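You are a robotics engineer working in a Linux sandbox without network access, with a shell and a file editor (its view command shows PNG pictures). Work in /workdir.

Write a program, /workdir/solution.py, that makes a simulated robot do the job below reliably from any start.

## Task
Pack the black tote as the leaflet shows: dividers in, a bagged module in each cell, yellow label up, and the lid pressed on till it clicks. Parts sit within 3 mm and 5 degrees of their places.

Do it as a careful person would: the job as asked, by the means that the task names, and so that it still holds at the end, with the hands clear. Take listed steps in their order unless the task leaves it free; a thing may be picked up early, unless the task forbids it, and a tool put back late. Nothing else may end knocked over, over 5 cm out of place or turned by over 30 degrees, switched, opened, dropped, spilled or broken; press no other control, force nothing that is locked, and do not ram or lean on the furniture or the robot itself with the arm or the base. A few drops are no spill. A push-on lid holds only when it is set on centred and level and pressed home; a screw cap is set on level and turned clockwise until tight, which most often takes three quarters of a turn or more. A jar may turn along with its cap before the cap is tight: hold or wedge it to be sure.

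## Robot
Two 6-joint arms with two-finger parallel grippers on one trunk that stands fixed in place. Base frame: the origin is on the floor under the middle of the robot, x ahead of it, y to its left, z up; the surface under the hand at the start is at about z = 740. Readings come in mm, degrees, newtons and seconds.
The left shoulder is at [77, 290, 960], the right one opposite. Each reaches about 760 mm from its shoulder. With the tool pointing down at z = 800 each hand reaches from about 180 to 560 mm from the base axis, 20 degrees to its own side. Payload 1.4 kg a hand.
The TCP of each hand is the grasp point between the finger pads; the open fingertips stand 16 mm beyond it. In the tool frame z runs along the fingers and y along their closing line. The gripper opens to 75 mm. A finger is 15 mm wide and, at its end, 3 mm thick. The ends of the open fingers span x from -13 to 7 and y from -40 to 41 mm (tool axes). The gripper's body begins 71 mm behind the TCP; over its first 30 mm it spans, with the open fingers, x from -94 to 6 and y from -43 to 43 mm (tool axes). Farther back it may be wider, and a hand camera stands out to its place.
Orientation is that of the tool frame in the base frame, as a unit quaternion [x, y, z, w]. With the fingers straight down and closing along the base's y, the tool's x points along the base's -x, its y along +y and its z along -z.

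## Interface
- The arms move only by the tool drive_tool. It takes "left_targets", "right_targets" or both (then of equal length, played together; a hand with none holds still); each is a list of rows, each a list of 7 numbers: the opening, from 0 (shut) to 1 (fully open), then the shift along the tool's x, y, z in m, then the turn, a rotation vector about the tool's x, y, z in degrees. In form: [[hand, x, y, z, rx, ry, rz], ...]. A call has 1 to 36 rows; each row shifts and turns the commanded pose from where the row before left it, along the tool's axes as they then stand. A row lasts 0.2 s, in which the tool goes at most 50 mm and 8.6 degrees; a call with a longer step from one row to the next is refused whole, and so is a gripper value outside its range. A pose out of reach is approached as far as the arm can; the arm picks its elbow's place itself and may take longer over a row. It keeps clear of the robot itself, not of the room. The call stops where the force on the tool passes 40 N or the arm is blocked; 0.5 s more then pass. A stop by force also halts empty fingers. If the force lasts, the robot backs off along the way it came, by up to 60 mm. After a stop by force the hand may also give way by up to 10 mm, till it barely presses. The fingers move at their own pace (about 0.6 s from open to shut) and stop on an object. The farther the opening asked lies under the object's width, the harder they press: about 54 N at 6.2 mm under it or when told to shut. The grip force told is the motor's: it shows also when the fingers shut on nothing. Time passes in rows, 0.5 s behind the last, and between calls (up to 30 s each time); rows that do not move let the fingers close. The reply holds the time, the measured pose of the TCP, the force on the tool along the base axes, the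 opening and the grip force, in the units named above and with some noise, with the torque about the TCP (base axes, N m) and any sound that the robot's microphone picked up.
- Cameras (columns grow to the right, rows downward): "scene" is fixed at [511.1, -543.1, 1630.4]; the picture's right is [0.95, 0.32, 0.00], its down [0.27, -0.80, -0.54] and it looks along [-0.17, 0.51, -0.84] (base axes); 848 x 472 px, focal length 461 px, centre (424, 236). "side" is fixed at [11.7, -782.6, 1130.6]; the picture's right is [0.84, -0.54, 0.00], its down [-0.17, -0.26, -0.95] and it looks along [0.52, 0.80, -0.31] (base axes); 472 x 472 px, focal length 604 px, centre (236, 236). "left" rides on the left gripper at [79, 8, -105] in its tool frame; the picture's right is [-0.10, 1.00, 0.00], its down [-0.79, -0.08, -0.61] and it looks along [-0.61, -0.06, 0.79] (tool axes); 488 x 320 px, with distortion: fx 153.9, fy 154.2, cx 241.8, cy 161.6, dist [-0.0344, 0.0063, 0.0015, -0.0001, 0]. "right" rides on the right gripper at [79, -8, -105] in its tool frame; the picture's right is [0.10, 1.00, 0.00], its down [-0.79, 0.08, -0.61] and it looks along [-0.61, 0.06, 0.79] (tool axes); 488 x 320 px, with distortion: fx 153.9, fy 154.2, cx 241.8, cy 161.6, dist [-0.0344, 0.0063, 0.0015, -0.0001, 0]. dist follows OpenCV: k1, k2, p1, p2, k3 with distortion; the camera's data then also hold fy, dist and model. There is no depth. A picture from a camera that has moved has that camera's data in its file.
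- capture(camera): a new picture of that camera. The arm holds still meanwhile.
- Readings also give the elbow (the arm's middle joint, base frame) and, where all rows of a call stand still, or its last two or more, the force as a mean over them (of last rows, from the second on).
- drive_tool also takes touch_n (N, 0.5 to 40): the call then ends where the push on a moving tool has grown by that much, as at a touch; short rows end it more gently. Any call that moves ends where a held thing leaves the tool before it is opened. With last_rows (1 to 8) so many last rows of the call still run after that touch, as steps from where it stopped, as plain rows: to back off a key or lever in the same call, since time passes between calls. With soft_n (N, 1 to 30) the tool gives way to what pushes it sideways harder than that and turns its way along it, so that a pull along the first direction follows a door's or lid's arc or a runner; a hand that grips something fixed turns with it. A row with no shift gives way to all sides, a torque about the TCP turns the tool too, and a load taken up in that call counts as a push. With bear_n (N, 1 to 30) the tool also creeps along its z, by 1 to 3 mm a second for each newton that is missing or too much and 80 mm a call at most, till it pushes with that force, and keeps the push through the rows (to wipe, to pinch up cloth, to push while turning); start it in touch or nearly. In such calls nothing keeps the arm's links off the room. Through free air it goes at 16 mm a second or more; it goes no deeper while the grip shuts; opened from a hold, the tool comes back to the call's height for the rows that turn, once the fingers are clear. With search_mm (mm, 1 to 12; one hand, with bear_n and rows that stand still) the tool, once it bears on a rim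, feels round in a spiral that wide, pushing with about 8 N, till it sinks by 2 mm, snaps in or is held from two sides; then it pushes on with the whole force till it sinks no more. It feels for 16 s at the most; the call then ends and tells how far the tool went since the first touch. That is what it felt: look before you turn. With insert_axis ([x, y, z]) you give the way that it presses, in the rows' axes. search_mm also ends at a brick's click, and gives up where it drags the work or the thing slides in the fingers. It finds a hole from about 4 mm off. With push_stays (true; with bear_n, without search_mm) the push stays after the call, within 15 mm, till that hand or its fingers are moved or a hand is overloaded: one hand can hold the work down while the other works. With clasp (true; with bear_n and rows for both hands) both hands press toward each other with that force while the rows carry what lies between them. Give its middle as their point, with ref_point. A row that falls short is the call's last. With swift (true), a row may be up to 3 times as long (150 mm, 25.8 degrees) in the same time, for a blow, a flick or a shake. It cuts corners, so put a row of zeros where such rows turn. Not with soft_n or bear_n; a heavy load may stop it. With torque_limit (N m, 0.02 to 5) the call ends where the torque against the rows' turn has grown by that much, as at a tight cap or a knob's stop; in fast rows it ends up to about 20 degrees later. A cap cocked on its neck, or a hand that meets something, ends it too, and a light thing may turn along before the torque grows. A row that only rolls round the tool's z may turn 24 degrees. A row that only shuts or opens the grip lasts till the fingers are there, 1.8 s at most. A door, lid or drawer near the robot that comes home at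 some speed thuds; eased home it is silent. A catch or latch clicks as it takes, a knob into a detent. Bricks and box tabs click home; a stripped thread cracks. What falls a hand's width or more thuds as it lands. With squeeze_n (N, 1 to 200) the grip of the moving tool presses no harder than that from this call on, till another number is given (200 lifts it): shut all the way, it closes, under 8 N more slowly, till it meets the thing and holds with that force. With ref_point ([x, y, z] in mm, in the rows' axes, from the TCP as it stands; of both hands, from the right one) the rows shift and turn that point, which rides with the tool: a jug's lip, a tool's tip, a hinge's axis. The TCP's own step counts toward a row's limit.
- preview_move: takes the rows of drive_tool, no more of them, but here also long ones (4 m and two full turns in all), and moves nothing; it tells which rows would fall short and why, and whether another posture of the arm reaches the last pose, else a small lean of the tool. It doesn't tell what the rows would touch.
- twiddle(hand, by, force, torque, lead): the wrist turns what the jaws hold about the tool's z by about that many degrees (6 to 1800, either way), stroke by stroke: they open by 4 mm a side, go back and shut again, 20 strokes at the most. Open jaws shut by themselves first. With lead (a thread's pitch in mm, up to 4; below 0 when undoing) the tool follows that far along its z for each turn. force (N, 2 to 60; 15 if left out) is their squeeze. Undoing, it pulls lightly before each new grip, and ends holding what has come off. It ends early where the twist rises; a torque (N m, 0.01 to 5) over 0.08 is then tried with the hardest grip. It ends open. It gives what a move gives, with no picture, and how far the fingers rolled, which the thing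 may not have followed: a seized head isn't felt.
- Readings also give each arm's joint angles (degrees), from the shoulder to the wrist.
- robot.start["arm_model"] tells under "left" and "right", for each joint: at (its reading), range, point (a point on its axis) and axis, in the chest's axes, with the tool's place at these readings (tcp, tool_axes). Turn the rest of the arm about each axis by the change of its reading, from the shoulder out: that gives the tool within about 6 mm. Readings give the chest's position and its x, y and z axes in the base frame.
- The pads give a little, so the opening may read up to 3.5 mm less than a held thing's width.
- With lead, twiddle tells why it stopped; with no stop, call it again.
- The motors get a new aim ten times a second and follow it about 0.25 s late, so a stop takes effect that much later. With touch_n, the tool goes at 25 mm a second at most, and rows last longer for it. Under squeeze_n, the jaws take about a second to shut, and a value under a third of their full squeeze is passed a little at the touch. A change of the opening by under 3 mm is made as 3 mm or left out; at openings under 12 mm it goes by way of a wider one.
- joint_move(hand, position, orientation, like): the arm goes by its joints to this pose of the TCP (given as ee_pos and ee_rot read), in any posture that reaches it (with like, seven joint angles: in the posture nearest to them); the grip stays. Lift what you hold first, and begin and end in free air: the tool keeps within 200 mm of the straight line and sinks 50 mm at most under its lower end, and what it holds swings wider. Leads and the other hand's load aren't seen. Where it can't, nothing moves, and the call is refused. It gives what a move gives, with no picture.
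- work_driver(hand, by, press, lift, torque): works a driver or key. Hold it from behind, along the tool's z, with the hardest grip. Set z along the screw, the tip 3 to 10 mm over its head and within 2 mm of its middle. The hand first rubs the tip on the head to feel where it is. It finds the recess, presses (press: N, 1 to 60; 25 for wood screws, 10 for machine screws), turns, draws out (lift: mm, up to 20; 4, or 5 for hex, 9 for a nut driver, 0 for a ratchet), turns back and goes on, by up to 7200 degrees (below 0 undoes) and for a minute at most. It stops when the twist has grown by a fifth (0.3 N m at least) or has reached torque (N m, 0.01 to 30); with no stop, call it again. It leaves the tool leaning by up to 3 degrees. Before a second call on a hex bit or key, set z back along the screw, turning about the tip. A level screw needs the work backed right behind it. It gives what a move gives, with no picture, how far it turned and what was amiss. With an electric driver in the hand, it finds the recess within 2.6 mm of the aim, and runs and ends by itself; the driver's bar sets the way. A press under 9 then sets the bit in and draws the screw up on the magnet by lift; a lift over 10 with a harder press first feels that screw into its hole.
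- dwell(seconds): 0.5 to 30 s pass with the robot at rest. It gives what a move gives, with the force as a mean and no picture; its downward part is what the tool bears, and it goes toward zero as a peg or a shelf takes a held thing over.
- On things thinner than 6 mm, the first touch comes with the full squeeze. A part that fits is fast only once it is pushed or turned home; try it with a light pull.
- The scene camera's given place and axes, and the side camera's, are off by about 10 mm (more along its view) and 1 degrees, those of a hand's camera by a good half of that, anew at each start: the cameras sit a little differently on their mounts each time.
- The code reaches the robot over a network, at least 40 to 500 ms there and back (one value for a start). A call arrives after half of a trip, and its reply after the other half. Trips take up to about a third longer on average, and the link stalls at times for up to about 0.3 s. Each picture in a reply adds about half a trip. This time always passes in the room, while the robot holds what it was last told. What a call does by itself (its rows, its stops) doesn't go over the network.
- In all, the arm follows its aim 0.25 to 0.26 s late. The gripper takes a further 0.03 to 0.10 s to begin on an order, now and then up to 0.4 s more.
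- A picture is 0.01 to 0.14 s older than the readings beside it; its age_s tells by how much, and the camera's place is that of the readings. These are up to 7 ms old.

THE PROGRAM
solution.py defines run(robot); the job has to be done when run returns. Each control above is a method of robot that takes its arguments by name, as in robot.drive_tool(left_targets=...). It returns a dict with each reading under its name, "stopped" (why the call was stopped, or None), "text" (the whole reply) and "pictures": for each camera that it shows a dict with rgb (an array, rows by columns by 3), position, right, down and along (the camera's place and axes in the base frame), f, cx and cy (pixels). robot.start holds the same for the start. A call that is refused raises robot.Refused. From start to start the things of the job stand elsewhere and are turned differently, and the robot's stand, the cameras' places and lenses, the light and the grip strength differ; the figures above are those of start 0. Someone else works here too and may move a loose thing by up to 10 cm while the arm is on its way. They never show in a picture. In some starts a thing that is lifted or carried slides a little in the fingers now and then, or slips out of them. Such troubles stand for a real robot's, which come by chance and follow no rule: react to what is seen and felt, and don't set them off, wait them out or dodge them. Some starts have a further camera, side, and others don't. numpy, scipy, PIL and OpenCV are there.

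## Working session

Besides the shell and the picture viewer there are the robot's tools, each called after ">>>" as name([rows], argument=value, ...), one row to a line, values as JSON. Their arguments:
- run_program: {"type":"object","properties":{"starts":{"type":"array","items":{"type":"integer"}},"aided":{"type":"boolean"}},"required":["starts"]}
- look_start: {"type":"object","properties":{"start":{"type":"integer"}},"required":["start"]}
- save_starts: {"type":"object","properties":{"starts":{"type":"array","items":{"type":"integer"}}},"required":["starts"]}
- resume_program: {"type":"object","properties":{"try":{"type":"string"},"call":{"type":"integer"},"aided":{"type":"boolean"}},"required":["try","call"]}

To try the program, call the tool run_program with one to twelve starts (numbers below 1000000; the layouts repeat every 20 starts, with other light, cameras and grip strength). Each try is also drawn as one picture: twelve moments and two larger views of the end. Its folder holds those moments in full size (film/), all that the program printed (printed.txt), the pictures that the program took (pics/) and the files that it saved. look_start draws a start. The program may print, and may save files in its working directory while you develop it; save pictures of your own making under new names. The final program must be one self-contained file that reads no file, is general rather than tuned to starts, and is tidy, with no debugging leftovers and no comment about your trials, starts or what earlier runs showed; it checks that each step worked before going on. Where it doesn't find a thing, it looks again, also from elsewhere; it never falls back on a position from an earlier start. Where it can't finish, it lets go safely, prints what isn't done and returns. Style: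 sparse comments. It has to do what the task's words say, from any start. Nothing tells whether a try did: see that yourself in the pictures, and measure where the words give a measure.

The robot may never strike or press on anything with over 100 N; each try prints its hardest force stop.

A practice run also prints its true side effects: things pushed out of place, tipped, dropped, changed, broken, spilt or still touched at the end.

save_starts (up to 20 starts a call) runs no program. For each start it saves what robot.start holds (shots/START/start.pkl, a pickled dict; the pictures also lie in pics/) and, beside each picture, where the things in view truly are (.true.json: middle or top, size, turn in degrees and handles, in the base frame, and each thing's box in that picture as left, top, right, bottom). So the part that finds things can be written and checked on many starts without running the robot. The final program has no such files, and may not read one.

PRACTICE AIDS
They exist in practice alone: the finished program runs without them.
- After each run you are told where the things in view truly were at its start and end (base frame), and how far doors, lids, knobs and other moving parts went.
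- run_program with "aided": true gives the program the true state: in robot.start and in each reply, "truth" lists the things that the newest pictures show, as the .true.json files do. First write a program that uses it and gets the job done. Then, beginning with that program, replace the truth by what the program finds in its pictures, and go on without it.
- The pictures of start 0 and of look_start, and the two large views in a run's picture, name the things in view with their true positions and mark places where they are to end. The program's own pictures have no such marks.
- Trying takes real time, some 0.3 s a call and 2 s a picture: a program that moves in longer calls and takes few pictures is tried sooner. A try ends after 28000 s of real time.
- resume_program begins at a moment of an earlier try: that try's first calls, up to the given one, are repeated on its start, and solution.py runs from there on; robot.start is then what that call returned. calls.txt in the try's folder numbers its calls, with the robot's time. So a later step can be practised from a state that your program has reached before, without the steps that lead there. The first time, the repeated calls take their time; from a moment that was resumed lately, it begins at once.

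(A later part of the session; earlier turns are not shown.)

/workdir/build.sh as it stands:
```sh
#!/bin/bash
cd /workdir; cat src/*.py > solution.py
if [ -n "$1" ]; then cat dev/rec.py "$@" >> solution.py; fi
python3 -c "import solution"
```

```bash
cd /workdir && cat src/i_job.py
```

```text
# ---------------------------------------------------------------- the job

class Setback(Exception):
    """A step went wrong in a way that another try may mend."""


class Trouble(Exception):
    """Something that another try does not mend."""


class Packer:
    CLEAR = RIM + 18  # a part's underside over the tote

    def __init__(self, robot):
        self.robot, self.scene = robot, Scene(robot)
        self.arms, self.watcher, self.views = self.scene.arms, None, []
        self.unseen = collections.Counter()

    # moving

    def mind_grips(self):
        for part in [arm.held for arm in self.arms if arm.held and not arm.holds(arm.width)]:
            self.scene.lose(part)
            raise Setback(f'the {part.name} slipped out')

    def move(self, arm, *goals, **options):
        stop = arm.go(*goals, **options)
        self.mind_grips()
        return stop

    def travel(self, arm, goal, **options):
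        """Goes to a pose by way of a height that clears all that is on the table."""
        for _ in range(2):
            over = [shift(z=max(0, self.scene.top + 20 - arm.lowest(T))) @ T for T in (arm.T, goal)]
            if not self.move(arm, *over, goal, **options):
                return
        raise Setback(f'the {arm.hand} arm was stopped on its way')

    def park(self, arm):
        goal = shift(220, 400 * arm.side, 980) @ DOWN
        if arm is self.watcher:
            self.watcher = None
        if np.linalg.norm(arm.T[:3, 3] - goal[:3, 3]) > 40:
            self.travel(arm, goal)

    # looking

    def look(self, *arms):
        arms[0].rest()
        self.mind_grips()
        self.views = [arm.picture() for arm in arms if arm]
        found = self.scene.read(self.views)
        trace(self, found)  # dev
        return found

    def viewpoints(self, spot, height=360):
        """Hands and poses from which a camera looks down on a spot, the best first."""
        options = []
        for arm, swing in itertools.product(self.arms, (0, 35, -35)):
            heading = np.degrees(np.arctan2(spot[1] - 300 * arm.side, spot[0] - 60)) + swing
            for pitch in range(-8, 40, 4):
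                eye = shift(*spot[:2], TABLE + height) @ turn(z=heading) @ shift(x=(30 - height) * np.tan(np.radians(pitch + 17)))
                goal = eye @ turn(y=-pitch) @ DOWN @ shift(*-arm.mount[:3, 3])
                if arm.margin(goal) > 12 and not arm.held:
                    options.append((pitch + abs(swing) - 0.05 * spot[1] * arm.side, arm, goal))
                    break
        return [option[1:] for option in sorted(options, key=cheapest)]

    def visit(self, arm, goal):
        self.park(arm.other)
        self.travel(arm, shift(z=max(0, 930 - arm.T[2, 3])) @ arm.T)
        arm.opening, self.watcher = 0.2, None
        self.travel(arm, goal)
        return self.look(arm)

    def find(self, base, spot):
        """Searches for a thing that stands on the table: about this spot first, then all over."""
        self.scene.forget(base)
        for k, start in enumerate([spot, spot, (430, 0), (430, 260), (430, -260), (260, 0), (300, 330), (300, -330)]):
            for _ in range(2):
                options = [] if start is None else self.viewpoints(start)
                if options:
                    self.visit(*options[k % 2 % len(options)])
                    start = self.scene.search(self.views[0], base)
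                if base in self.scene.known:
                    return
        raise Trouble(f'the {base.name} is not to be seen')

    def locate(self, part):
        raise Trouble(f'the {part.name} is lost')

    def survey(self):
        scene = self.scene
        for arm in self.arms:
            views = []
            for x, y, yaw in (260, 200, 0), (230, 300, 35), (300, 230, -25), (220, 330, 10):
                arm.go(shift(x, y * arm.side, 950) @ turn(z=yaw * arm.side) @ turn(y=15) @ DOWN)
                arm.rest()
                views.append(arm.picture())
                if len(views) > 1 and arm.find_fingers(views):
                    break
            else:
                raise Trouble(f'the {arm.hand} camera does not show its fingers')
        self.find(scene.nest, (480, -20))
        x, y = scene.nest.T[:2, 3]
        for base, spot in (scene.lid, (x - 180, y - 10)), (scene.bag_holder, (x - 50, y - 280)), (scene.card_holder, (x - 30, y + 270)):
            self.find(base, spot)

    def recover(self):
        """Finds again what has been lost from sight."""
        scene = self.scene
        for thing in scene.all:
            if thing not in scene.known:
                if getattr(thing, 'last_seen', None) is not None:
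                    self.locate(thing)
                elif thing.parent is None:
                    self.find(thing, thing.T[:2, 3])

    def watch(self, arm, spot, busy, bearings=(25, 15, 35, 45)):
        """Stands a hand where its camera sees a spot from the side, clear of the other hand's poses."""
        hands = [Thing(solids=hand_solids(25), place=T) for T in busy]
        options = []
        for distance, bearing, pitch in itertools.product(range(250, 351, 20), bearings, (15, 5, 28, -5)):
            eye = shift(*spot[:2], 960) @ turn(z=-bearing * arm.side) @ shift(x=-distance)
            goal = eye @ turn(z=45 * arm.side) @ turn(y=-pitch) @ DOWN @ shift(*-arm.mount[:3, 3])
            options.append((-min(arm.margin(goal), 6) - min(clearance(apply(goal, hand_points(15, 8)), hands), 15), goal))
        arm.opening = 0.2
        self.travel(arm, min(options, key=cheapest)[1])
        self.watcher = arm

    # fetching

    def sight(self, arm, part):
        """Makes sure that a part is where it is thought to be."""
        found = self.look(arm)
        log('at part', tuple(found[part]), part.T[:3, 3])  # dev
        if share(found[part]) < 0.4:
            base = part.parent or part
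            self.unseen[part] += 1
            if self.unseen[part] % 2 and base in self.scene.colours:
                self.scene.forget(base)
            else:
                self.scene.lose(part)
            raise Setback(f'the {part.name} is not where it was')

    def seize(self, arm, part, grip):
        """Shuts the fingers on a part. Opens them again if they have not met it."""
        arm.grip(0, squeeze_n=6 if part.thickness < 8 < grip.width else part.squeeze)
        log('gripped', arm.gap, arm.reply[arm.hand + '_finger_force'], arm.force, twist(inv(arm.T) @ part.T @ grip.pose))  # dev
        if not arm.holds(grip.width):
            arm.grip(grip.opening)
            arm.go(arm.T @ shift(z=-40), step=20)
            return False
        return True

    def pick(self, arm, part, grip, meanwhile):
        def over(back):
            return leaned(arm, shift(*back * outward) @ part.T, grip.pose, grip.pose[2, 3])[0]

        lodged = part.parent is not None
        outward = part.T[:3, 2] if lodged else -(part.T @ grip.pose)[:3, 2]
        arm.opening = grip.opening / 75
        self.travel(arm, over(50))
        meanwhile()
        for back, step in (part.depth + 8, 15), (0, 8):
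            self.sight(arm, part)
            arm.go(over(back), step=step)
        arm.settle(over(0), 1.3)
        if not self.seize(arm, part, grip):
            self.scene.lose(part)
            raise Setback(f'the fingers missed the {part.name}')
        self.scene.take(part, arm, grip.pose, grip.width)
        out = shift(*20 * (outward if lodged else np.array([0, 0, 1]))) @ part.T
        self.move(arm, *[self.aim(arm, place) for place in (out, shift(z=max(0, self.CLEAR - out[2, 3])) @ out)], step=20)

    def hand_over(self, giver, grip):
        part, taker = giver.held, giver.other
        self.park(taker)
        self.travel(giver, meeting(giver, giver.grip_now, grip) @ inv(part.place))
        taker.opening = grip.opening / 75
        aside = max((shift(y=y, z=-80) for y in (120, -120)), key=lambda offset: taker.margin(part.T @ grip.pose @ offset))
        for offsets, step in ([aside], 40), ([shift(z=-80), shift(z=-35)], 20), ([np.eye(4)], 8):
            stop = taker.go(*[part.T @ grip.pose @ offset for offset in offsets], step=step)
            found = self.look(giver, taker)
            log('meet', stop, tuple(found[part]), twist(inv(taker.T) @ part.T @ grip.pose))  # dev
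            if stop or share(found[part]) < 0.3:
                taker.go(part.T @ grip.pose @ shift(z=-90), step=20)
                raise Setback('the hands did not meet')
        taker.settle(part.T @ grip.pose, 1.3)
        if not self.seize(taker, part, grip):
            raise Setback(f'the {taker.hand} hand missed the {part.name}')
        opening = giver.grip_now.opening
        self.scene.take(part, taker, grip.pose, grip.width)
        giver.grip(opening)
        giver.go(giver.T @ shift(z=-70), step=20)
        self.park(giver)

    def aim(self, arm, place, pivot=0):
        return leaned(arm, place, inv(arm.held.place), pivot)[0]

    def fetch(self, parts, seat):
        """Brings one of these parts over a seat, in view of the other hand. Gives the arm, and the seat turned to suit."""
        scene, watching = self.scene, False
        for _ in range(5):
            parts = [arm.held for arm in self.arms if arm.held] or [part for part in parts if part.parent is None] or parts
            route = Planner(scene, parts, seat, self.watcher).route()
            if not route:
                raise Trouble(f'the {parts[0].name} is out of reach')
            cost, part, ((arm, grip), *later), k = route
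            log('plan', part.name, cost, *[(a.hand, g.pose[:3, 3], twist(g.pose @ DOWN)[3:]) for a, g in route[2]])  # dev
            goal = scene.tote.T @ seat @ FLIPS[k]
            busy = [leaned(arm, raised(goal, z), grip.pose)[0] for z in (self.CLEAR, RIB_TOP, goal[2, 3])]
            if not arm.held:
                watching = not later and (part.T - goal)[1, 3] * arm.side > 150
                if not watching or self.watcher is not arm.other:
                    self.park(arm.other)
                if self.watcher is arm:
                    self.park(arm)
                self.pick(arm, part, grip, lambda: watching and self.watch(arm.other, goal[:3, 3], busy))
            elif later:
                self.hand_over(arm, later[0][1])
                watching = False
            if arm.held and not later:
                if not watching:
                    self.park(arm.other)
                self.travel(arm, self.aim(arm, raised(goal, self.CLEAR)), step=30)
                if not watching:
                    self.watch(arm.other, goal[:3, 3], busy)
                return arm, seat @ FLIPS[k]
        raise Setback(f'the {parts[0].name} does not get into a hand that can place it')

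    # placing

    def check(self, arm, seat):
        """Makes sure that the held part and the tote are both seen."""
        scene, part = self.scene, arm.held
        for _ in range(2):
            found = self.look(arm, self.watcher)
            log('held', tuple(found[part]), tuple(found[scene.tote]), 'off', twist(inv(scene.tote.T @ seat) @ part.T))  # dev
            tote_seen = share(found[scene.tote]) > 0.5 or part is scene.lid
            if tote_seen and share(found[part]) > 0.4:
                return
            self.move(arm, shift(z=6) @ arm.T)
        if not tote_seen:
            scene.forget(scene.nest)
        raise Setback(f'the {part.name} and the tote are not seen together')

    def steer(self, arm, seat, z):
        """The tool's pose with the held part straight above its seat."""
        return self.aim(arm, raised(self.scene.tote.T @ seat, z), max(0, CARD_TOP - z) / 2)

    def miss(self, arm, seat, z):
        part = arm.held
        miss = twist(inv(part.T) @ self.steer(arm, seat, z) @ part.place)
        log('  cen', miss)  # dev
        return np.linalg.norm(miss * [1, 1, 0.5, 0.3, 0.3, part.length / 115])

    def line_up(self, arm, seat, within, heights):
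        """Brings the held part straight above its seat, between two heights, till a look bears that out."""
        def height():
            return np.clip(arm.held.T[2, 3], *heights)

        for looks in range(5):
            for _ in range(6):
                if self.miss(arm, seat, height()) < within:
                    break
                self.move(arm, self.steer(arm, seat, height() - arm.behind), rest=2, gain=(0.6, 0.6, 0))
            self.check(arm, seat)
            if self.miss(arm, seat, height()) < within + 0.15 * (1 + looks):
                break

    def lower(self, arm, seat, z, stride=6):
        """Lowers the held part step by step, steering it. Tells whether it got there."""
        part = arm.held
        for _ in range(50):
            if part.T[2, 3] < z + 1.5:
                return True
            aim = part.T[2, 3] - arm.behind - np.clip(part.T[2, 3] - z, 2, stride)
            stop = self.move(arm, self.steer(arm, seat, aim), step=stride / 2 + 1, gain=(0.35, 0.35, 0))
            log('  low', twist(inv(self.scene.tote.T @ seat) @ part.T), arm.force, arm.behind)  # dev
            if stop or arm.behind > 16:
                break
        self.move(arm, arm.T, gain=(0, 0, 0))
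        return False

    def enter(self, arm, seat):
        """Brings the held part's lower edge in between the dividers or ribs."""
        for _ in range(4):
            self.check(arm, seat)
            self.lower(arm, seat, RIM + 4, 8)
            self.line_up(arm, seat, 0.8 if arm.held.thickness < 8 else 1.5, (RIM, RIM + 12))
            if self.lower(arm, seat, CARD_TOP - 12):
                return self.check(arm, seat)
            log('BLOCKED')  # dev
            self.move(arm, self.aim(arm, raised(arm.held.T, RIM + 8)), step=20)
        raise Setback(f'the {arm.held.name} does not go in')

    def insert(self, parts, seat):
        scene = self.scene
        arm, seat = self.fetch(parts, seat)
        part = arm.held
        self.enter(arm, seat)
        gap = part.thickness + (4 if part in scene.modules else 8)
        end = 1 + next(z for z in np.arange(FLOOR, RIM + 60) if room(scene, self.steer(arm, seat, z - 3), gap + 3) > 0.5)
        down = self.lower(arm, seat, end)
        if part in scene.modules:
            self.line_up(arm, seat, 0.65, (end - 1.5, end + 3))
        log('release', down, end, twist(inv(scene.tote.T @ seat) @ part.T), arm.force, room(scene, arm.T, gap))  # dev
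        arm.grip(gap)
        log('opened', arm.gap, twist(inv(scene.tote.T @ seat) @ part.T))  # dev
        if arm.gap < gap - 1.2:
            arm.grip(gap - 3.1)
        grasp, held = inv(part.place), part.T
        scene.lodge(part, scene.tote, seat, part.play)
        arm.go(leaned(arm, shift(z=25) @ held, grasp, part.height)[0], step=12)
        arm.opening = 0.6 if room(scene, arm.T, 45) > 3 else arm.opening
        arm.go(leaned(arm, raised(held, max(RIM - 15, held[2, 3] + 28)), grasp, part.height)[0], step=20)
        self.look(arm, self.watcher)
        found = scene.landed(self.views, part)
        trace(self, found, True)  # dev
        off = twist(inv(seat) @ part.place)
        log('PLACED', part.name, tuple(found[part]), off)  # dev
        if share(found[part]) < 0.25 or off[2] > 2.5:
            scene.lose(part)
            raise Setback(f'the {part.name} is not seen in its seat')

    def close(self, seat):
        scene, lid = self.scene, self.scene.lid
        arm, seat = self.fetch([lid], seat)
        for tries in range(4):
            self.check(arm, seat)
            self.lower(arm, seat, RIM + 5, 6)
            for bearings in (80, 70, 90), (25, 15, 35, 45):
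                self.watch(arm.other, lid.centre, [arm.T], bearings)
                self.line_up(arm, seat, 0.6, (RIM + 3, RIM + 10))
            self.lower(arm, seat, RIM - 12, 4)
            self.check(arm, seat)
            if lid.T[2, 3] < RIM - 3:
                break
            self.move(arm, self.aim(arm, raised(lid.T, RIM + 10)), step=10)
        else:
            raise Setback('the lid does not go over the rim')
        arm.clicked, rest = False, arm.T
        for depth in range(12, 160, 6):
            stop = arm.go(shift(z=-depth) @ rest, step=6, gain=(0, 0, 0))
            log('press', stop, twist(inv(scene.tote.T @ seat) @ lid.T), arm.force)  # dev
            if stop or arm.force[2] > 37 or arm.clicked:
                break
        arm.go(shift(z=-3) @ rest, step=10)
        if not arm.clicked:
            raise Setback('the lid did not click')
        arm.grip(30)
        scene.lodge(lid, scene.tote, seat, lid.play)
        arm.go(shift(z=45) @ rest, step=20)
        found = self.look(arm, self.watcher)
        log('LID', arm.clicked, tuple(found[lid]), twist(inv(seat) @ lid.place))  # dev

    # the whole

    def taken(self, seat):
        return any(np.linalg.norm((part.place - seat)[:3, 3]) < 10 and abs(part.place[:3, 0] @ seat[:3, 0]) > 0.9
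                   for part in self.scene.contents(self.scene.tote))

    def steps(self):
        scene, floor = self.scene, shift(z=FLOOR - TABLE)
        yield [scene.short], floor @ turn(z=90)
        for y in -31, 0, 31:
            yield scene.longs, floor @ shift(y=y)
        for x, y in itertools.product((43.8, -43.8), (-46, -15.5, 15.5, 46)):
            yield scene.modules, floor @ shift(x, y)
        yield [scene.lid], shift(z=62)

    def pack(self):
        scene = self.scene
        if not scene.known:
            self.survey()
        for parts, seat in self.steps():
            for _ in range(7):
                try:
                    self.recover()
                    if self.taken(seat):
                        break
                    if parts[0] is scene.lid:
                        self.close(seat)
                    else:
                        self.insert([part for part in parts if part.parent is not scene.tote], seat)
                    snapshot(self)  # dev
                except Setback as setback:
                    print(f'{setback}; trying again')
                    log('SETBACK', setback)  # dev
            else:
                raise Trouble(f'the {parts[0].name} could not be placed')
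        for arm in self.arms:
            self.park(arm)
```

```bash
cd /workdir && cat dev/rec.py dev/m_try.py dev/lib.py dev/show.py dev/mods.py dev/drops.py; ls runs | tail -30
```

```text
class Recorder:
    def __init__(self, robot):
        self.robot, self.start, self.Refused = robot, robot.start, robot.Refused
        self.log, self.base = [('start', robot.start)], 0

    def __getattr__(self, name):
        def call(**kw):
            reply = getattr(self.robot, name)(**kw)
            self.log.append(((name, kw), reply))
            if name != 'capture':
                extra = [l for l in reply['text'].split('\n') if not l.startswith(('t:', 'left_', 'right_', 'chest', 'stops so far')) and 'joints allow' not in l]
                if extra: log('   TEXT', len(self.log) - 1, ' | '.join(extra)[:300])
            return reply
        return call

    def save(self):
        import pickle
        pickle.dump(self.log, open('log.pkl', 'wb'))
        pickle.dump(TRACE, open('trace.pkl', 'wb'))
        open('log.txt', 'w').write('\n'.join(LINES) + '\n')


LINES, TRACE = [], []


def log(*a):
    f = lambda x: '[' + ' '.join('%.1f' % v for v in x) + ']' if isinstance(x, np.ndarray) else '%.2f' % x if isinstance(x, (float, np.floating)) else '(' + ','.join(f(v) for v in x) + ')' if isinstance(x, tuple) else str(x)
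    LINES.append('p%d ' % (len(TRACE) - 1) + ' '.join(f(x) for x in a))


def trace(job, found, again=False):
    sc = job.scene
    if again: del TRACE[-len(job.views):]
    for k, view in enumerate(job.views):
        arm = view.camera.parent
        TRACE.append(dict(call=len(job.robot.log) - len(job.views) + k, hand=arm.hand,
                          arms={a.hand: (a.camera.place, a.offsets.place, a.sag.place, a.shoulder.place, a.slack.copy()) for a in sc.arms},
                          things=[(sc.all.index(t), t.T, getattr(t.parent, 'hand', None), tuple(map(int, found[t]))) for t in sc.known]))


SNAPS = {}


def registry(sc):
    return sc.all + [x for a in sc.arms for x in (a, a.shoulder, a.offsets, a.sag, a.camera)] + [None]


def snapshot(job):
    import pickle
    sc = job.scene; R = registry(sc)
    reply = job.robot.dwell(seconds=0.5)
    for a in sc.arms: a.note(reply)
    n = job.robot.base + len(job.robot.log) - 1
    SNAPS[n] = dict(things={i: (x.place, R.index(x.parent) if hasattr(x, 'parent') else None, getattr(x, 'leeway', None)) for i, x in enumerate(R) if hasattr(x, 'place')},
                    members=[R.index(m) for m in sc.belief.members], cov=sc.belief.cov.copy(), watcher=R.index(job.watcher), t=reply['t'],
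                    arms=[(a.opening, R.index(a.held), a.slack.copy(), a.aimed, a.width) for a in sc.arms], seen={i: x.last_seen for i, x in enumerate(R) if hasattr(x, 'last_seen')})
    log('SNAP', n, reply['t'])
    pickle.dump(SNAPS, open('snaps.pkl', 'wb'))


def resumed(robot, run):
    """A Packer in the state that an earlier try had at this moment."""
    import pickle
    now = robot.start
    n, S = min(pickle.load(open(f'/workdir/runs/{run}/snaps.pkl', 'rb')).items(), key=lambda kv: abs(kv[1]['t'] - now['t']))
    robot.start = pickle.load(open(f'/workdir/runs/{run}/log.pkl', 'rb'))[0][1]
    robot.log = [('start', robot.start), (('dwell', {}), now)]; robot.base = n - 1
    job = Packer(robot); sc = job.scene; R = registry(sc)
    for a in sc.arms: a.note(now)
    for i, (place, parent, leeway) in S['things'].items():
        R[i].place = place
        if parent is not None: R[i].parent, R[i].leeway = R[parent], leeway
    sc.belief.members, sc.belief.cov, job.watcher = [R[i] for i in S['members']], S['cov'], R[S['watcher']]
    for a, (o, h, s, aimed, *w) in zip(sc.arms, S['arms']): a.opening, a.held, a.slack, a.solved, a.aimed, a.width = o, R[h], s, None, aimed, (w or [0])[0]
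    for i, x in S.get('seen', {}).items(): R[i].last_seen = x
    return job


def run(robot):
    robot = Recorder(robot)
    job = resumed(robot, open('/workdir/tmp/from').read().strip()) if robot.start['t'] > 1 else Packer(robot)
    try:
        job.pack()
    except Exception as e:
        import traceback
        print(repr(e)[:200]); log(traceback.format_exc()[-900:])
        robot.dwell(seconds=1); job.look(*job.arms); robot.capture(camera='scene')
    robot.save()
import sys, pickle, glob
sys.path.insert(0, '/workdir/dev')
import numpy as np
np.set_printoptions(precision=2, suppress=True, linewidth=200)
for _f in sorted(glob.glob('/workdir/src/*.py')):
    exec(compile(open(_f).read(), _f, 'exec'))
from view import pics, sheet, gam
from truth import truth, start
def cam_pose(p): 
    R = np.array([p['right'], p['down'], p['along']]).T; u, _, v = np.linalg.svd(R)
    return pose(p['position'], u @ v)
def read_pose(r, h): return pose(r[h + '_ee_pos'], Rotation.from_quat(r[h + '_ee_rot']).as_matrix())
def draw(view, things, S=3, allthings=None, crop=None, g=0.6, wire=False):
    im = cv2.resize(gam(view.rgb.clip(0, 255), g), None, fx=S, fy=S, interpolation=cv2.INTER_CUBIC)
    px = lambda uv: tuple(int(round(((x + .5) * S - .5) * 8)) for x in uv)
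    cs, _ = cv2.findContours(cv2.resize((view.hidden[False] > 0).astype(np.uint8), None, fx=S, fy=S, interpolation=cv2.INTER_NEAREST), cv2.RETR_LIST, cv2.CHAIN_APPROX_SIMPLE)
    cv2.drawContours(im, cs, -1, (255, 128, 0), 1)
    for t in things:
        if wire:
            for s in t.solids:
                for a, b in s.ends:
                    L = apply(inv(view.T) @ t.T, np.linspace(a, b, 12))
                    L = L[L[:, 2] > 5]
                    uv = view.pixels(L).clip(-2000, 2000)
                    for u, v in zip(uv, uv[1:]): cv2.line(im, px(u), px(v), (255, 0, 255), 1, cv2.LINE_AA, 3)
        else:
            P, N, C = outline(view, t, allthings or things)
            U = view.project(apply(t.T, P)); o, w = find_edges(view, t, U, N, C, 2)
            for uv, ok in zip(U, (w > 0.3) & (abs(o) < 1.2)): cv2.circle(im, px(uv), 3 * S, (0, 255, 255) if ok else (255, 0, 0), -1, cv2.LINE_AA, 3)
    if crop: im = im[crop[1] * S:crop[3] * S, crop[0] * S:crop[2] * S]
    return im

def log(*a): print(*[round(x, 2) if isinstance(x, float) else x for x in a])
class Fake:
    def __init__(s, run):
        s.L = pickle.load(open(f'/workdir/runs/{run}/log.pkl', 'rb')); s.start = s.L[0][1]; s.old = int(run[:3]) < 18
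    def capture(s, camera): return s.now
    def shots(s, sc):
        for t, r in s.L[1:]:
            if 'left_ee_pos' in r:
                for a in sc.arms: a.note(r)
            elif r.get('pictures'):
                s.now = r; yield [a for a in sc.arms if a.hand in r['pictures']][0]

def find_run(key): return key if glob.glob(f'/workdir/runs/{key}') else sorted(glob.glob(f'/workdir/runs/{key}*'))[0].split('/')[-1]
def set_arm(x, s):
    x.camera.place, x.offsets.place, x.sag.place = s[:3]
    x.shoulder.place, x.slack = s[3:] if len(s) > 3 else (x.nominal, np.zeros(6))
    x.solved = None
def restore(F, t):
    """scene, arm, view and things of a traced look"""
    sc = Scene(F); arm = [x for x in sc.arms if x.hand == t['hand']][0]
    last = [r for n, r in F.L[:t['call']] if 'left_ee_pos' in r][-1]
    for x in sc.arms:
        x.note(last); set_arm(x, t['arms'][x.hand])
    F.now = F.L[t['call']][1]
    if F.old: arm.read = camera_pose(F.now['pictures'][arm.hand]) @ inv(arm.mount)
    for k, T, c, f in t['things']:
        th = sc.all[k]; a = [x for x in sc.arms if x.hand == c]
        if a: sc.put(th, a[0], inv(a[0].T) @ T, np.ones(6)); a[0].held = th
        else: sc.put(th, None, T, th.leeway)
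    return sc, arm, arm.picture()
"""show.py run out.png idx [idx...] [-w] [-s S] [-c x0,y0,x1,y1] [-n cols] [-r]: overlays of traced looks"""
import sys; sys.path.insert(0, '/workdir/dev')
from lib import *
import argparse
ap = argparse.ArgumentParser(); ap.add_argument('run'); ap.add_argument('out'); ap.add_argument('idx', type=int, nargs='+')
ap.add_argument('-w', action='store_true'); ap.add_argument('-r', action='store_true'); ap.add_argument('-s', type=int, default=2); ap.add_argument('-c'); ap.add_argument('-n', type=int, default=2)
a = ap.parse_args()
run = find_run(a.run)
F = Fake(run); TR = pickle.load(open(f'/workdir/runs/{run}/trace.pkl', 'rb'))
ims = []
for i in a.idx:
    sc, arm, v = restore(F, TR[i]); things = sc.known
    crop = a.c and [int(x) for x in a.c.split(',')]
    ims.append(draw(v, [] if a.r else things + [arm.fingers], a.s, crop=crop, wire=a.w))
sheet(ims, a.n, a.out, a.idx)
"""mods.py runs: history of the true places of things in the tote, in the tote's frame"""
import sys; sys.path.insert(0,'/workdir/dev')
from lib import *
for key in sys.argv[1:]:
    run=key.split('/')[-1]; F=Fake(run); tote=None; H={}
    for n,(c,r) in enumerate(F.L):
        tr=r.get('truth',[])
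        for x in tr:
            if 'black tote' in x['name']: tote=np.array(x['centre'])
        for x in tr:
            if 'module' in x['name'] and tote is not None:
                d=np.array(x['centre'])-tote
                if abs(d[0])<60 and abs(d[1])<90 and d[2]<0.5:
                    k=(int(np.floor(d[0]/31)),int(np.sign(d[1]))); e=(d[0]-(k[0]+.5)*31, d[1]-43.5*k[1], x['yaw']%180-90)
                    h=H.setdefault(k,[])
                    if not h or np.abs(np.subtract(e,h[-1][1])).max()>1.6: h.append((n,e))
    print(run,' | '.join('%d,%d:'%k+' '.join('%s%+.1f,%+.1f%s'%('@%d '%n if len(h)>1 else '',e[0],e[1],' %+d°'%e[2] if abs(e[2])>1 else '') for n,e in h) for k,h in H.items()))
"""drops.py runs: for each module (lengthwise, lateral; base axes y, x): true offset before opening, after, and the estimates"""
import sys; sys.path.insert(0,'/workdir/dev')
from lib import *
rows=[]
for key in [a for a in sys.argv[1:] if a!='-v']:
    run=key.split('/')[-1]; F=Fake(run); TR=pickle.load(open(f'/workdir/runs/{run}/trace.pkl','rb'))
    tote=None; prev=None
    for i,(a,b) in enumerate(zip(TR,TR[1:])):
        held=[x for x in a['things'] if x[2] and x[0]>8]
        if not held or any(x[2] for x in b['things']): continue
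        k=held[0][0]; hand=held[0][2]
        def true(n):
            tr=F.L[n][1].get('truth',[]); T=[x for x in b['things'] if x[0]==k][0][1]
            m=[x for x in tr if 'module' in x['name']]; t=[x for x in tr if 'black tote' in x['name']]
            if not m or not t: return None
            x=min(m,key=lambda x:np.linalg.norm((x['centre']-T[:3,3])[:2])); return np.r_[np.array(x['centre'])-t[0]['centre'],x.get('tilt',0)]
        def est(t):
            g=lambda k:[x for x in t['things'] if x[0]==k][0]
            tt=g(1)[1]; d=apply(inv(tt)@g(k)[1],[0,0,29]); s=np.sign(tt[1,0]); return np.array([-s*d[1],s*d[0]]),g(k)[3]
        opens=[n for n in range(a['call'],b['call']) if F.L[n][0][0]=='drive_tool' and F.L[n][0][1].get(hand+'_targets',[[0]])[0][0]>0.1]
        if not opens or true(opens[0]-1) is None or true(opens[0]+1) is None or true(a['call']) is None and true(a['call']-1) is None: continue
        t0=true(a['call']) if true(a['call']) is not None else true(a['call']-1)
        t1,t2=true(opens[0]-1),true(opens[0]+1); seat=np.array([(np.floor(t2[0]/31)+.5)*31,43.5*np.sign(t2[1])])
        j=i+2 if i+2<len(TR) and TR[i+2]['call']==b['call']+1 else i+1
        e=est(TR[j]); sg=np.sign(seat)
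        row=np.r_[est(a)[0]-t0[:2],t1[:2]-seat,t2[:2]-t1[:2],t2[:2]-seat,e[0]-t2[:2],t1[2]+1,abs(seat[0])>20]; rows.append(np.r_[row[:10]*np.tile(sg,5),row[10:]])
        if '-v' in sys.argv or np.linalg.norm(row[6:8])>2.6: print(run[4:],i,hand[0],seat,'esterr',row[:2].round(1),'at release',row[2:4],'h',row[10],'tilt',t1[3],'drop',row[4:6],'end',row[6:8],'end esterr',row[8:10].round(1),e[1])
R=np.array(rows)
for nm,m in (('inner',R[:,11]==0),('outer',R[:,11]==1)):
    print(nm,m.sum(),'(outward +) esterr, at release, drop, end, end esterr\n mean',R[m,:11].mean(0),'\n std ',R[m,:11].std(0))
009_start7
010_start7
011_start0
011_start11
011_start16
011_start3
012_start0
013_start0
013_start1
013_start11
013_start17
014_start11
015_start21
015_start31
016_start104
016_start125
016_start146
016_start168
016_start189
016_start210
016_start232
016_start254
016_start279
016_start41
016_start62
016_start83
017_start104
017_start17
017_start26
017_start34
```

```bash
cd /workdir && ./build.sh dev/m_try.py
```

```text
(no output)
```

>>> run_program(starts=[17,26,29,28], aided=true)

```text
start 17: the program ran to its end; ended at 278 s after 176 calls; force stops 0; side effects: none; picture: runs/018_start17/film.png
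truly, at the start (base frame, mm): short divider middle [488.0, 210.0, 772.0], turned -82.0 degrees; long divider middle [527.0, 216.0, 772.0], turned -82.0 degrees; long divider middle [562.0, 221.0, 772.0], turned -82.0 degrees; long divider middle [598.0, 227.0, 772.0], turned -82.0 degrees; bagged module middle [482.0, -366.0, 774.0], turned -79.0 degrees; bagged module middle [535.0, -356.0, 774.0], turned -79.0 degrees; bagged module middle [588.0, -346.0, 774.0], turned -79.0 degrees; bagged module middle [641.0, -336.0, 774.0], turned -79.0 degrees; bagged module middle [501.0, -468.0, 774.0], turned -79.0 degrees; bagged module middle [554.0, -458.0, 774.0], turned -79.0 degrees; bagged module middle [608.0, -448.0, 774.0], turned -79.0 degrees; bagged module middle [661.0, -438.0, 774.0], turned -79.0 degrees; blue lid middle [396.0, -69.0, 758.0], turned -83.0 degrees; scrap tray middle [495.0, 600.0, 754.0], turned -93.0 degrees; divider holder middle [543.0, 219.0, 751.0], turned -82.0 degrees; bag holder middle [571.0, -402.0, 747.0], turned -79.0 degrees
truly, at the end (base frame, mm): short divider middle [581.0, -70.0, 773.0], turned 0.0 degrees; long divider middle [527.0, 216.0, 772.0], turned -82.0 degrees; long divider middle [612.0, -70.0, 773.0], turned -90.0 degrees; long divider middle [598.0, 227.0, 772.0], turned -82.0 degrees; bagged module middle [482.0, -366.0, 774.0], turned -79.0 degrees; bagged module middle [535.0, -356.0, 774.0], turned -79.0 degrees; bagged module middle [588.0, -346.0, 774.0], turned -79.0 degrees; bagged module middle [641.0, -336.0, 774.0], turned -79.0 degrees; bagged module middle [501.0, -468.0, 774.0], turned -79.0 degrees; bagged module middle [554.0, -458.0, 774.0], turned -79.0 degrees; bagged module middle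 [608.0, -448.0, 774.0], turned -79.0 degrees; bagged module middle [661.0, -438.0, 774.0], turned -79.0 degrees; blue lid middle [396.0, -69.0, 758.0], turned -83.0 degrees; divider holder middle [543.0, 219.0, 751.0], turned -82.0 degrees; black tote middle [581.0, -70.0, 777.0], turned -90.0 degrees; bag holder middle [571.0, -402.0, 747.0], turned -79.0 degrees
the long divider is not where it was; trying again
the long divider is not where it was; trying again
Trouble('the long divider is lost')

start 26: the program ran to its end; ended at 1206 s after 827 calls; force stops 0; side effects: none; picture: runs/018_start26/film.png
truly, at the start (base frame, mm): short divider middle [435.0, 367.0, 772.0], turned -100.0 degrees; long divider middle [473.0, 360.0, 772.0], turned -100.0 degrees; long divider middle [509.0, 354.0, 772.0], turned -100.0 degrees; long divider middle [544.0, 347.0, 772.0], turned -100.0 degrees; bagged module middle [461.0, -236.0, 774.0], turned -101.0 degrees; bagged module middle [514.0, -246.0, 774.0], turned -101.0 degrees; bagged module middle [567.0, -257.0, 774.0], turned -101.0 degrees; bagged module middle [620.0, -268.0, 774.0], turned -101.0 degrees; bagged module middle [441.0, -337.0, 774.0], turned -101.0 degrees; bagged module middle [494.0, -348.0, 774.0], turned -101.0 degrees; bagged module middle [546.0, -359.0, 774.0], turned -101.0 degrees; bagged module middle [599.0, -370.0, 774.0], turned -101.0 degrees; blue lid middle [340.0, 31.0, 758.0], turned -88.0 degrees; divider holder middle [490.0, 357.0, 751.0], turned -100.0 degrees; black tote middle [530.0, 30.0, 777.0], turned -90.0 degrees; bag holder middle [530.0, -303.0, 747.0], turned -101.0 degrees
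truly, at the end (base frame, mm): short divider middle [530.0, 29.0, 773.0], turned 0.0 degrees; long divider middle [530.0, 29.0, 773.0], turned -90.0 degrees; long divider middle [561.0, 30.0, 773.0], turned -90.0 degrees; long divider middle [500.0, 29.0, 773.0], turned -90.0 degrees; bagged module middle [576.0, 74.0, 776.0], turned -90.0 degrees; bagged module middle [546.0, 74.0, 776.0], turned -90.0 degrees; bagged module middle [514.0, 74.0, 776.0], turned -90.0 degrees; bagged module middle [514.0, -11.0, 776.0], turned -90.0 degrees; bagged module middle [485.0, 73.0, 776.0], turned 90.0 degrees; bagged module middle [575.0, -15.0, 776.0], turned 90.0 degrees; bagged module middle [545.0, -14.0, 776.0], turned 90.0 degrees; bagged module middle [483.0, -14.0, 776.0], turned 90.0 degrees; blue lid middle [530.0, 30.0, 821.0], turned -90.0 degrees; divider holder middle [490.0, 357.0, 751.0], turned -100.0 degrees; bag holder middle [530.0, -303.0, 747.0], turned -101.0 degrees; scrap tray middle [445.0, 700.0, 754.0], turned -93.0 degrees

start 29: the program ran to its end; ended at 1347 s after 917 calls; force stops 0; side effects: none; picture: runs/018_start29/film.png
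truly, at the start (base frame, mm): short divider middle [357.0, 298.0, 772.0], turned -109.0 degrees; long divider middle [394.0, 285.0, 772.0], turned -109.0 degrees; long divider middle [428.0, 273.0, 772.0], turned -109.0 degrees; long divider middle [462.0, 262.0, 772.0], turned -109.0 degrees; bagged module middle [444.0, -199.0, 774.0], turned -119.0 degrees; bagged module middle [491.0, -226.0, 774.0], turned -119.0 degrees; bagged module middle [538.0, -252.0, 774.0], turned -119.0 degrees; bagged module middle [586.0, -278.0, 774.0], turned -119.0 degrees; bagged module middle [393.0, -290.0, 774.0], turned -119.0 degrees; bagged module middle [440.0, -316.0, 774.0], turned -119.0 degrees; bagged module middle [487.0, -343.0, 774.0], turned -119.0 degrees; bagged module middle [535.0, -369.0, 774.0], turned -119.0 degrees; blue lid middle [356.0, 31.0, 758.0], turned -89.0 degrees; divider holder middle [410.0, 280.0, 751.0], turned -109.0 degrees; black tote middle [530.0, 30.0, 777.0], turned -90.0 degrees; bag holder middle [489.0, -284.0, 747.0], turned -119.0 degrees
truly, at the end (base frame, mm): short divider middle [530.0, 30.0, 773.0], turned 180.0 degrees; long divider middle [499.0, 30.0, 773.0], turned -90.0 degrees; long divider middle [529.0, 30.0, 773.0], turned -90.0 degrees; long divider middle [561.0, 30.0, 773.0], turned -90.0 degrees; bagged module middle [574.0, 74.0, 776.0], turned -89.0 degrees; bagged module middle [513.0, 73.0, 776.0], turned -90.0 degrees; bagged module middle [484.0, 75.0, 776.0], turned -91.0 degrees; bagged module middle [546.0, -14.0, 776.0], turned -89.0 degrees; bagged module middle [547.0, 75.0, 776.0], turned -90.0 degrees; bagged module middle [574.0, -14.0, 776.0], turned -90.0 degrees; bagged module middle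 [515.0, -12.0, 776.0], turned -90.0 degrees; bagged module middle [484.0, -14.0, 776.0], turned 90.0 degrees; blue lid middle [530.0, 30.0, 821.0], turned -90.0 degrees; divider holder middle [410.0, 280.0, 751.0], turned -109.0 degrees; bag holder middle [489.0, -284.0, 747.0], turned -119.0 degrees; scrap tray middle [445.0, 700.0, 754.0], turned -93.0 degrees

start 28: the program ran to its end; ended at 1132 s after 803 calls; force stops 0; side effects: none; picture: runs/018_start28/film.png
truly, at the start (base frame, mm): short divider middle [405.0, 349.0, 772.0], turned -130.0 degrees; long divider middle [435.0, 324.0, 772.0], turned -130.0 degrees; long divider middle [463.0, 301.0, 772.0], turned -130.0 degrees; long divider middle [491.0, 278.0, 772.0], turned -130.0 degrees; bagged module middle [418.0, -207.0, 774.0], turned -80.0 degrees; bagged module middle [471.0, -198.0, 774.0], turned -80.0 degrees; bagged module middle [525.0, -189.0, 774.0], turned -80.0 degrees; bagged module middle [578.0, -180.0, 774.0], turned -80.0 degrees; bagged module middle [436.0, -310.0, 774.0], turned -80.0 degrees; bagged module middle [489.0, -301.0, 774.0], turned -80.0 degrees; bagged module middle [542.0, -291.0, 774.0], turned -80.0 degrees; bagged module middle [596.0, -282.0, 774.0], turned -80.0 degrees; blue lid middle [344.0, 38.0, 758.0], turned -89.0 degrees; divider holder middle [448.0, 313.0, 751.0], turned -130.0 degrees; bag holder middle [507.0, -245.0, 747.0], turned -80.0 degrees; scrap tray middle [445.0, 700.0, 754.0], turned -93.0 degrees
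truly, at the end (base frame, mm): short divider middle [531.0, 29.0, 773.0], turned 180.0 degrees; long divider middle [499.0, 29.0, 773.0], turned -90.0 degrees; long divider middle [561.0, 30.0, 773.0], turned -90.0 degrees; long divider middle [530.0, 30.0, 773.0], turned -90.0 degrees; bagged module middle [577.0, 74.0, 776.0], turned -89.0 degrees; bagged module middle [482.0, 78.0, 776.0], turned -90.0 degrees; bagged module middle [547.0, 72.0, 776.0], turned -91.0 degrees; bagged module middle [546.0, -13.0, 776.0], turned -90.0 degrees; bagged module middle [515.0, -15.0, 776.0], turned -90.0 degrees; bagged module middle [573.0, -15.0, 776.0], turned -91.0 degrees; bagged module middle [516.0, 74.0, 776.0], turned -91.0 degrees; bagged module middle [484.0, -15.0, 776.0], turned -90.0 degrees; blue lid middle [531.0, 30.0, 821.0], turned -90.0 degrees; divider holder middle [448.0, 313.0, 751.0], turned -130.0 degrees; bag holder middle [507.0, -245.0, 747.0], turned -80.0 degrees; scrap tray middle [445.0, 700.0, 754.0], turned -93.0 degrees
```

```bash
cd /workdir && python3 dev/mods.py runs/018_start26 runs/018_start29 runs/018_start28; python3 dev/drops.py runs/018_start26 runs/018_start29 runs/018_start28 -v; tail -40 runs/018_start17/log.txt | cut -c1-220
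```

```text
018_start26 1,1:-0.5,+1.5 | 0,1:+0.5,+1.5 | -1,1:-0.5,+1.5 | -2,1:+1.5,-0.5 | 1,-1:-0.5,-0.5 | 0,-1:-0.5,+0.5 | -1,-1:+0.5,+2.5 | -2,-1:+0.5,-0.5
018_start29 1,1:-1.5,+0.5 | 0,1:+1.5,+1.5 | -1,1:-1.5,-0.5 | -2,1:+0.5,+0.5 | 1,-1:-1.5,-0.5 | 0,-1:+0.5,-0.5 | -1,-1:+0.5,+0.5 | -2,-1:+0.5,-1.5
018_start28 1,1:-0.5,+0.5 | 0,1:+0.5,-1.5 | -1,1:+0.5,+0.5 | -2,1:-2.5,+4.5 | 1,-1:-3.5,-0.5 | 0,-1:+0.5,+0.5 | -1,-1:-0.5,-0.5 | -2,-1:+0.5,-1.5
start26 57 l [46.5 43.5] esterr [-0.4 -0.6] at release [-0.5  1.5] h 31.0 tilt 1.0 drop [0. 0.] end [-0.5  1.5] end esterr [ 0.9 -1.8] (40, 54)
start26 69 r [15.5 43.5] esterr [-0.2 -0.8] at release [0.5 1.5] h 20.0 tilt 0.0 drop [0. 0.] end [0.5 1.5] end esterr [-0.1  1.1] (46, 66)
start26 83 r [-15.5  43.5] esterr [ 0.2 -1.2] at release [-0.5  1.5] h 19.0 tilt 1.0 drop [0. 0.] end [-0.5  1.5] end esterr [0.2 0.3] (51, 65)
start26 103 r [-46.5  43.5] esterr [0.1 0.2] at release [ 1.5 -0.5] h 30.0 tilt 0.0 drop [0. 0.] end [ 1.5 -0.5] end esterr [0.3 0.9] (70, 89)
start26 119 r [ 46.5 -43.5] esterr [-0.6  0.2] at release [-0.5 -0.5] h 28.0 tilt 0.0 drop [0. 0.] end [-0.5 -0.5] end esterr [-0.7  1.8] (78, 99)
start26 137 r [ 15.5 -43.5] esterr [-0.4 -0.1] at release [0.5 0.5] h 23.0 tilt 0.0 drop [-1.  0.] end [-0.5  0.5] end esterr [ 0.1 -0.5] (75, 114)
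start26 151 r [-15.5 -43.5] esterr [-0.7 -1.4] at release [0.5 0.5] h 22.0 tilt 4.0 drop [0. 2.] end [0.5 2.5] end esterr [-0.2  1. ] (60, 81)
start26 165 r [-46.5 -43.5] esterr [-0.5  0.2] at release [ 0.5 -0.5] h 28.0 tilt 1.0 drop [0. 0.] end [ 0.5 -0.5] end esterr [-0.1  0.3] (72, 85)
start29 63 l [46.5 43.5] esterr [0.5 0.3] at release [-0.5  0.5] h 31.0 tilt 1.0 drop [-1.  0.] end [-1.5  0.5] end esterr [ 0.2 -0.4] (85, 99)
start29 83 r [15.5 43.5] esterr [-0.5  0.4] at release [1.5 1.5] h 24.0 tilt 1.0 drop [0. 0.] end [1.5 1.5] end esterr [0.1 0.1] (75, 104)
start29 99 r [-15.5  43.5] esterr [0.8 0.1] at release [-1.5  0.5] h 19.0 tilt 0.0 drop [ 0. -1.] end [-1.5 -0.5] end esterr [1.  4.4] (26, 46)
start29 113 r [-46.5  43.5] esterr [0.4 0.2] at release [0.5 0.5] h 29.0 tilt 1.0 drop [0. 0.] end [0.5 0.5] end esterr [1.1 2.9] (43, 58)
start29 129 r [ 46.5 -43.5] esterr [ 0.5 -0.2] at release [-1.5 -0.5] h 28.0 tilt 0.0 drop [0. 0.] end [-1.5 -0.5] end esterr [ 2.5 -3.4] (32, 48)
start29 147 r [ 15.5 -43.5] esterr [-0.3  0.6] at release [ 0.5 -0.5] h 14.0 tilt 1.0 drop [0. 0.] end [ 0.5 -0.5] end esterr [0.2 2.7] (24, 43)
start29 159 r [-15.5 -43.5] esterr [-0.4 -0. ] at release [0.5 0.5] h 18.0 tilt 1.0 drop [0. 0.] end [0.5 0.5] end esterr [ 0.4 -0.1] (73, 91)
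start29 189 r [-46.5 -43.5] esterr [-0.   0.4] at release [ 0.5 -1.5] h 30.0 tilt 0.0 drop [0. 0.] end [ 0.5 -1.5] end esterr [0.6 0.2] (71, 78)
start28 55 l [46.5 43.5] esterr [0.5 0.1] at release [-0.5  0.5] h 28.0 tilt 1.0 drop [0. 0.] end [-0.5  0.5] end esterr [ 0.1 -2. ] (57, 71)
start28 67 r [15.5 43.5] esterr [-0.   0.3] at release [ 0.5 -0.5] h 18.0 tilt 2.0 drop [ 0. -1.] end [ 0.5 -1.5] end esterr [0.2 5.4] (37, 62)
start28 81 r [-15.5  43.5] esterr [ 0.3 -0.1] at release [0.5 0.5] h 20.0 tilt 0.0 drop [0. 0.] end [0.5 0.5] end esterr [0.1 4.4] (56, 86)
start28 97 r [-46.5  43.5] esterr [-0.3 -1.7] at release [0.5 1.5] h 26.0 tilt 5.0 drop [-3.  3.] end [-2.5  4.5] end esterr [4.9 2.6] (22, 65)
start28 113 r [ 46.5 -43.5] esterr [0.5 0.5] at release [-1.5 -0.5] h 26.0 tilt 1.0 drop [-2.  0.] end [-3.5 -0.5] end esterr [0.4 0.1] (103, 128)
start28 131 r [ 15.5 -43.5] esterr [-0.2  0.5] at release [-0.5 -0.5] h 19.0 tilt 1.0 drop [1. 1.] end [0.5 0.5] end esterr [-0.1  2.4] (78, 95)
start28 145 r [-15.5 -43.5] esterr [0.1 0.2] at release [ 0.5 -0.5] h 18.0 tilt 0.0 drop [-1.  0.] end [-0.5 -0.5] end esterr [0.7 0.8] (71, 93)
start28 161 r [-46.5 -43.5] esterr [0.3 0.6] at release [ 0.5 -1.5] h 33.0 tilt 0.0 drop [0. 0.] end [ 0.5 -1.5] end esterr [0.1 0.7] (59, 69)
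inner 12 (outward +) esterr, at release, drop, end, end esterr
 mean [-0.16 -0.1   0.25  0.42  0.08 -0.42  0.33  0.   -0.14  0.78 19.5 ] 
 std  [0.38 0.62 0.72 0.76 0.49 0.64 0.69 1.19 0.38 2.52 2.53]
outer 12 (outward +) esterr, at release, drop, end, end esterr
 mean [ 0.08 -0.26 -0.75  0.75  0.    0.25 -0.75  1.   -0.3   0.22 29.  ] 
 std  [0.42 0.55 0.43 0.6  1.08 0.83 1.3  1.19 1.64 1.79 2.  ]
p27 held (102,120) (170,222) off [1.2 0.7 41.8 2.1 -0.2 -0.2]
p27   low [0.9 0.0 31.0 1.7 -0.0 -0.1] [-8.7 -0.3 0.0] -1.38
p27   low [0.7 0.2 24.1 1.4 -0.0 -0.1] [-7.3 0.3 0.0] -2.53
p27   low [0.9 0.4 20.5 1.2 -0.1 -0.1] [0.2 -0.4 0.4] -0.08
p27   low [-0.0 0.4 12.1 1.2 0.1 0.2] [-5.6 0.3 0.8] -2.04
p27   low [0.2 0.3 6.7 1.2 0.1 0.1] [0.9 0.3 0.3] -2.07
p27   low [0.0 0.0 1.9 1.2 0.1 0.1] [-5.4 -0.3 1.4] -1.74
p27 release True 749.00 [0.0 0.0 1.9 1.2 0.1 0.1] [-5.4 -0.3 1.4] 3.15
p27 opened 10.80 [0.5 0.4 2.3 1.2 0.1 0.1]
p27 align [15.4 12.5 8.6] [-0.2 0.0 0.0] 0.56 133
p27 doubt ((131,221),(134,223))
p29 PLACED long divider (66,96) [-0.0 0.2 0.8 -0.3 0.2 -0.1]
p29 SNAP 155 228.10
p29 plan long divider 13.36 (left,[-45.0 0.0 48.2],[0.0 -58.0 0.0])
p29 align [9.1 7.7 2.8] [-0.4 0.5 -1.3] 0.16 217
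p29 doubt ((129,300),(139,278))
p30 at part (13,46) [527.7 218.0 746.0]
p30 SETBACK the long divider is not where it was
p31 search divider holder 0.87 1.00 [564.9 223.7 770.7]
p31 plan long divider 12.04 (left,[-45.0 0.0 48.2],[0.0 -58.0 0.0])
p31 align [9.8 8.2 3.1] [-0.4 0.4 0.0] 0.17 227
p31 doubt ((149,337),(147,304))
p32 at part (14,53) [527.8 218.2 746.0]
p32 SETBACK the long divider is not where it was
p32 Traceback (most recent call last):
  File "solution.py", line 1629, in run
    job.pack()
    ~~~~~~~~^^
  File "solution.py", line 1530, in pack
    self.recover()
    ~~~~~~~~~~~~^^
  File "solution.py", line 1265, in recover
    self.locate(thing)
    ~~~~~~~~~~~^^^^^^^
  File "solution.py", line 1240, in locate
    raise Trouble(f'the {part.name} is lost')
<run_path>.Trouble: the long divider is lost

p32 align [9.3 7.6 2.9] [-0.4 0.5 -1.2] 0.20 188
p32 doubt ((127,277),(144,258))
```

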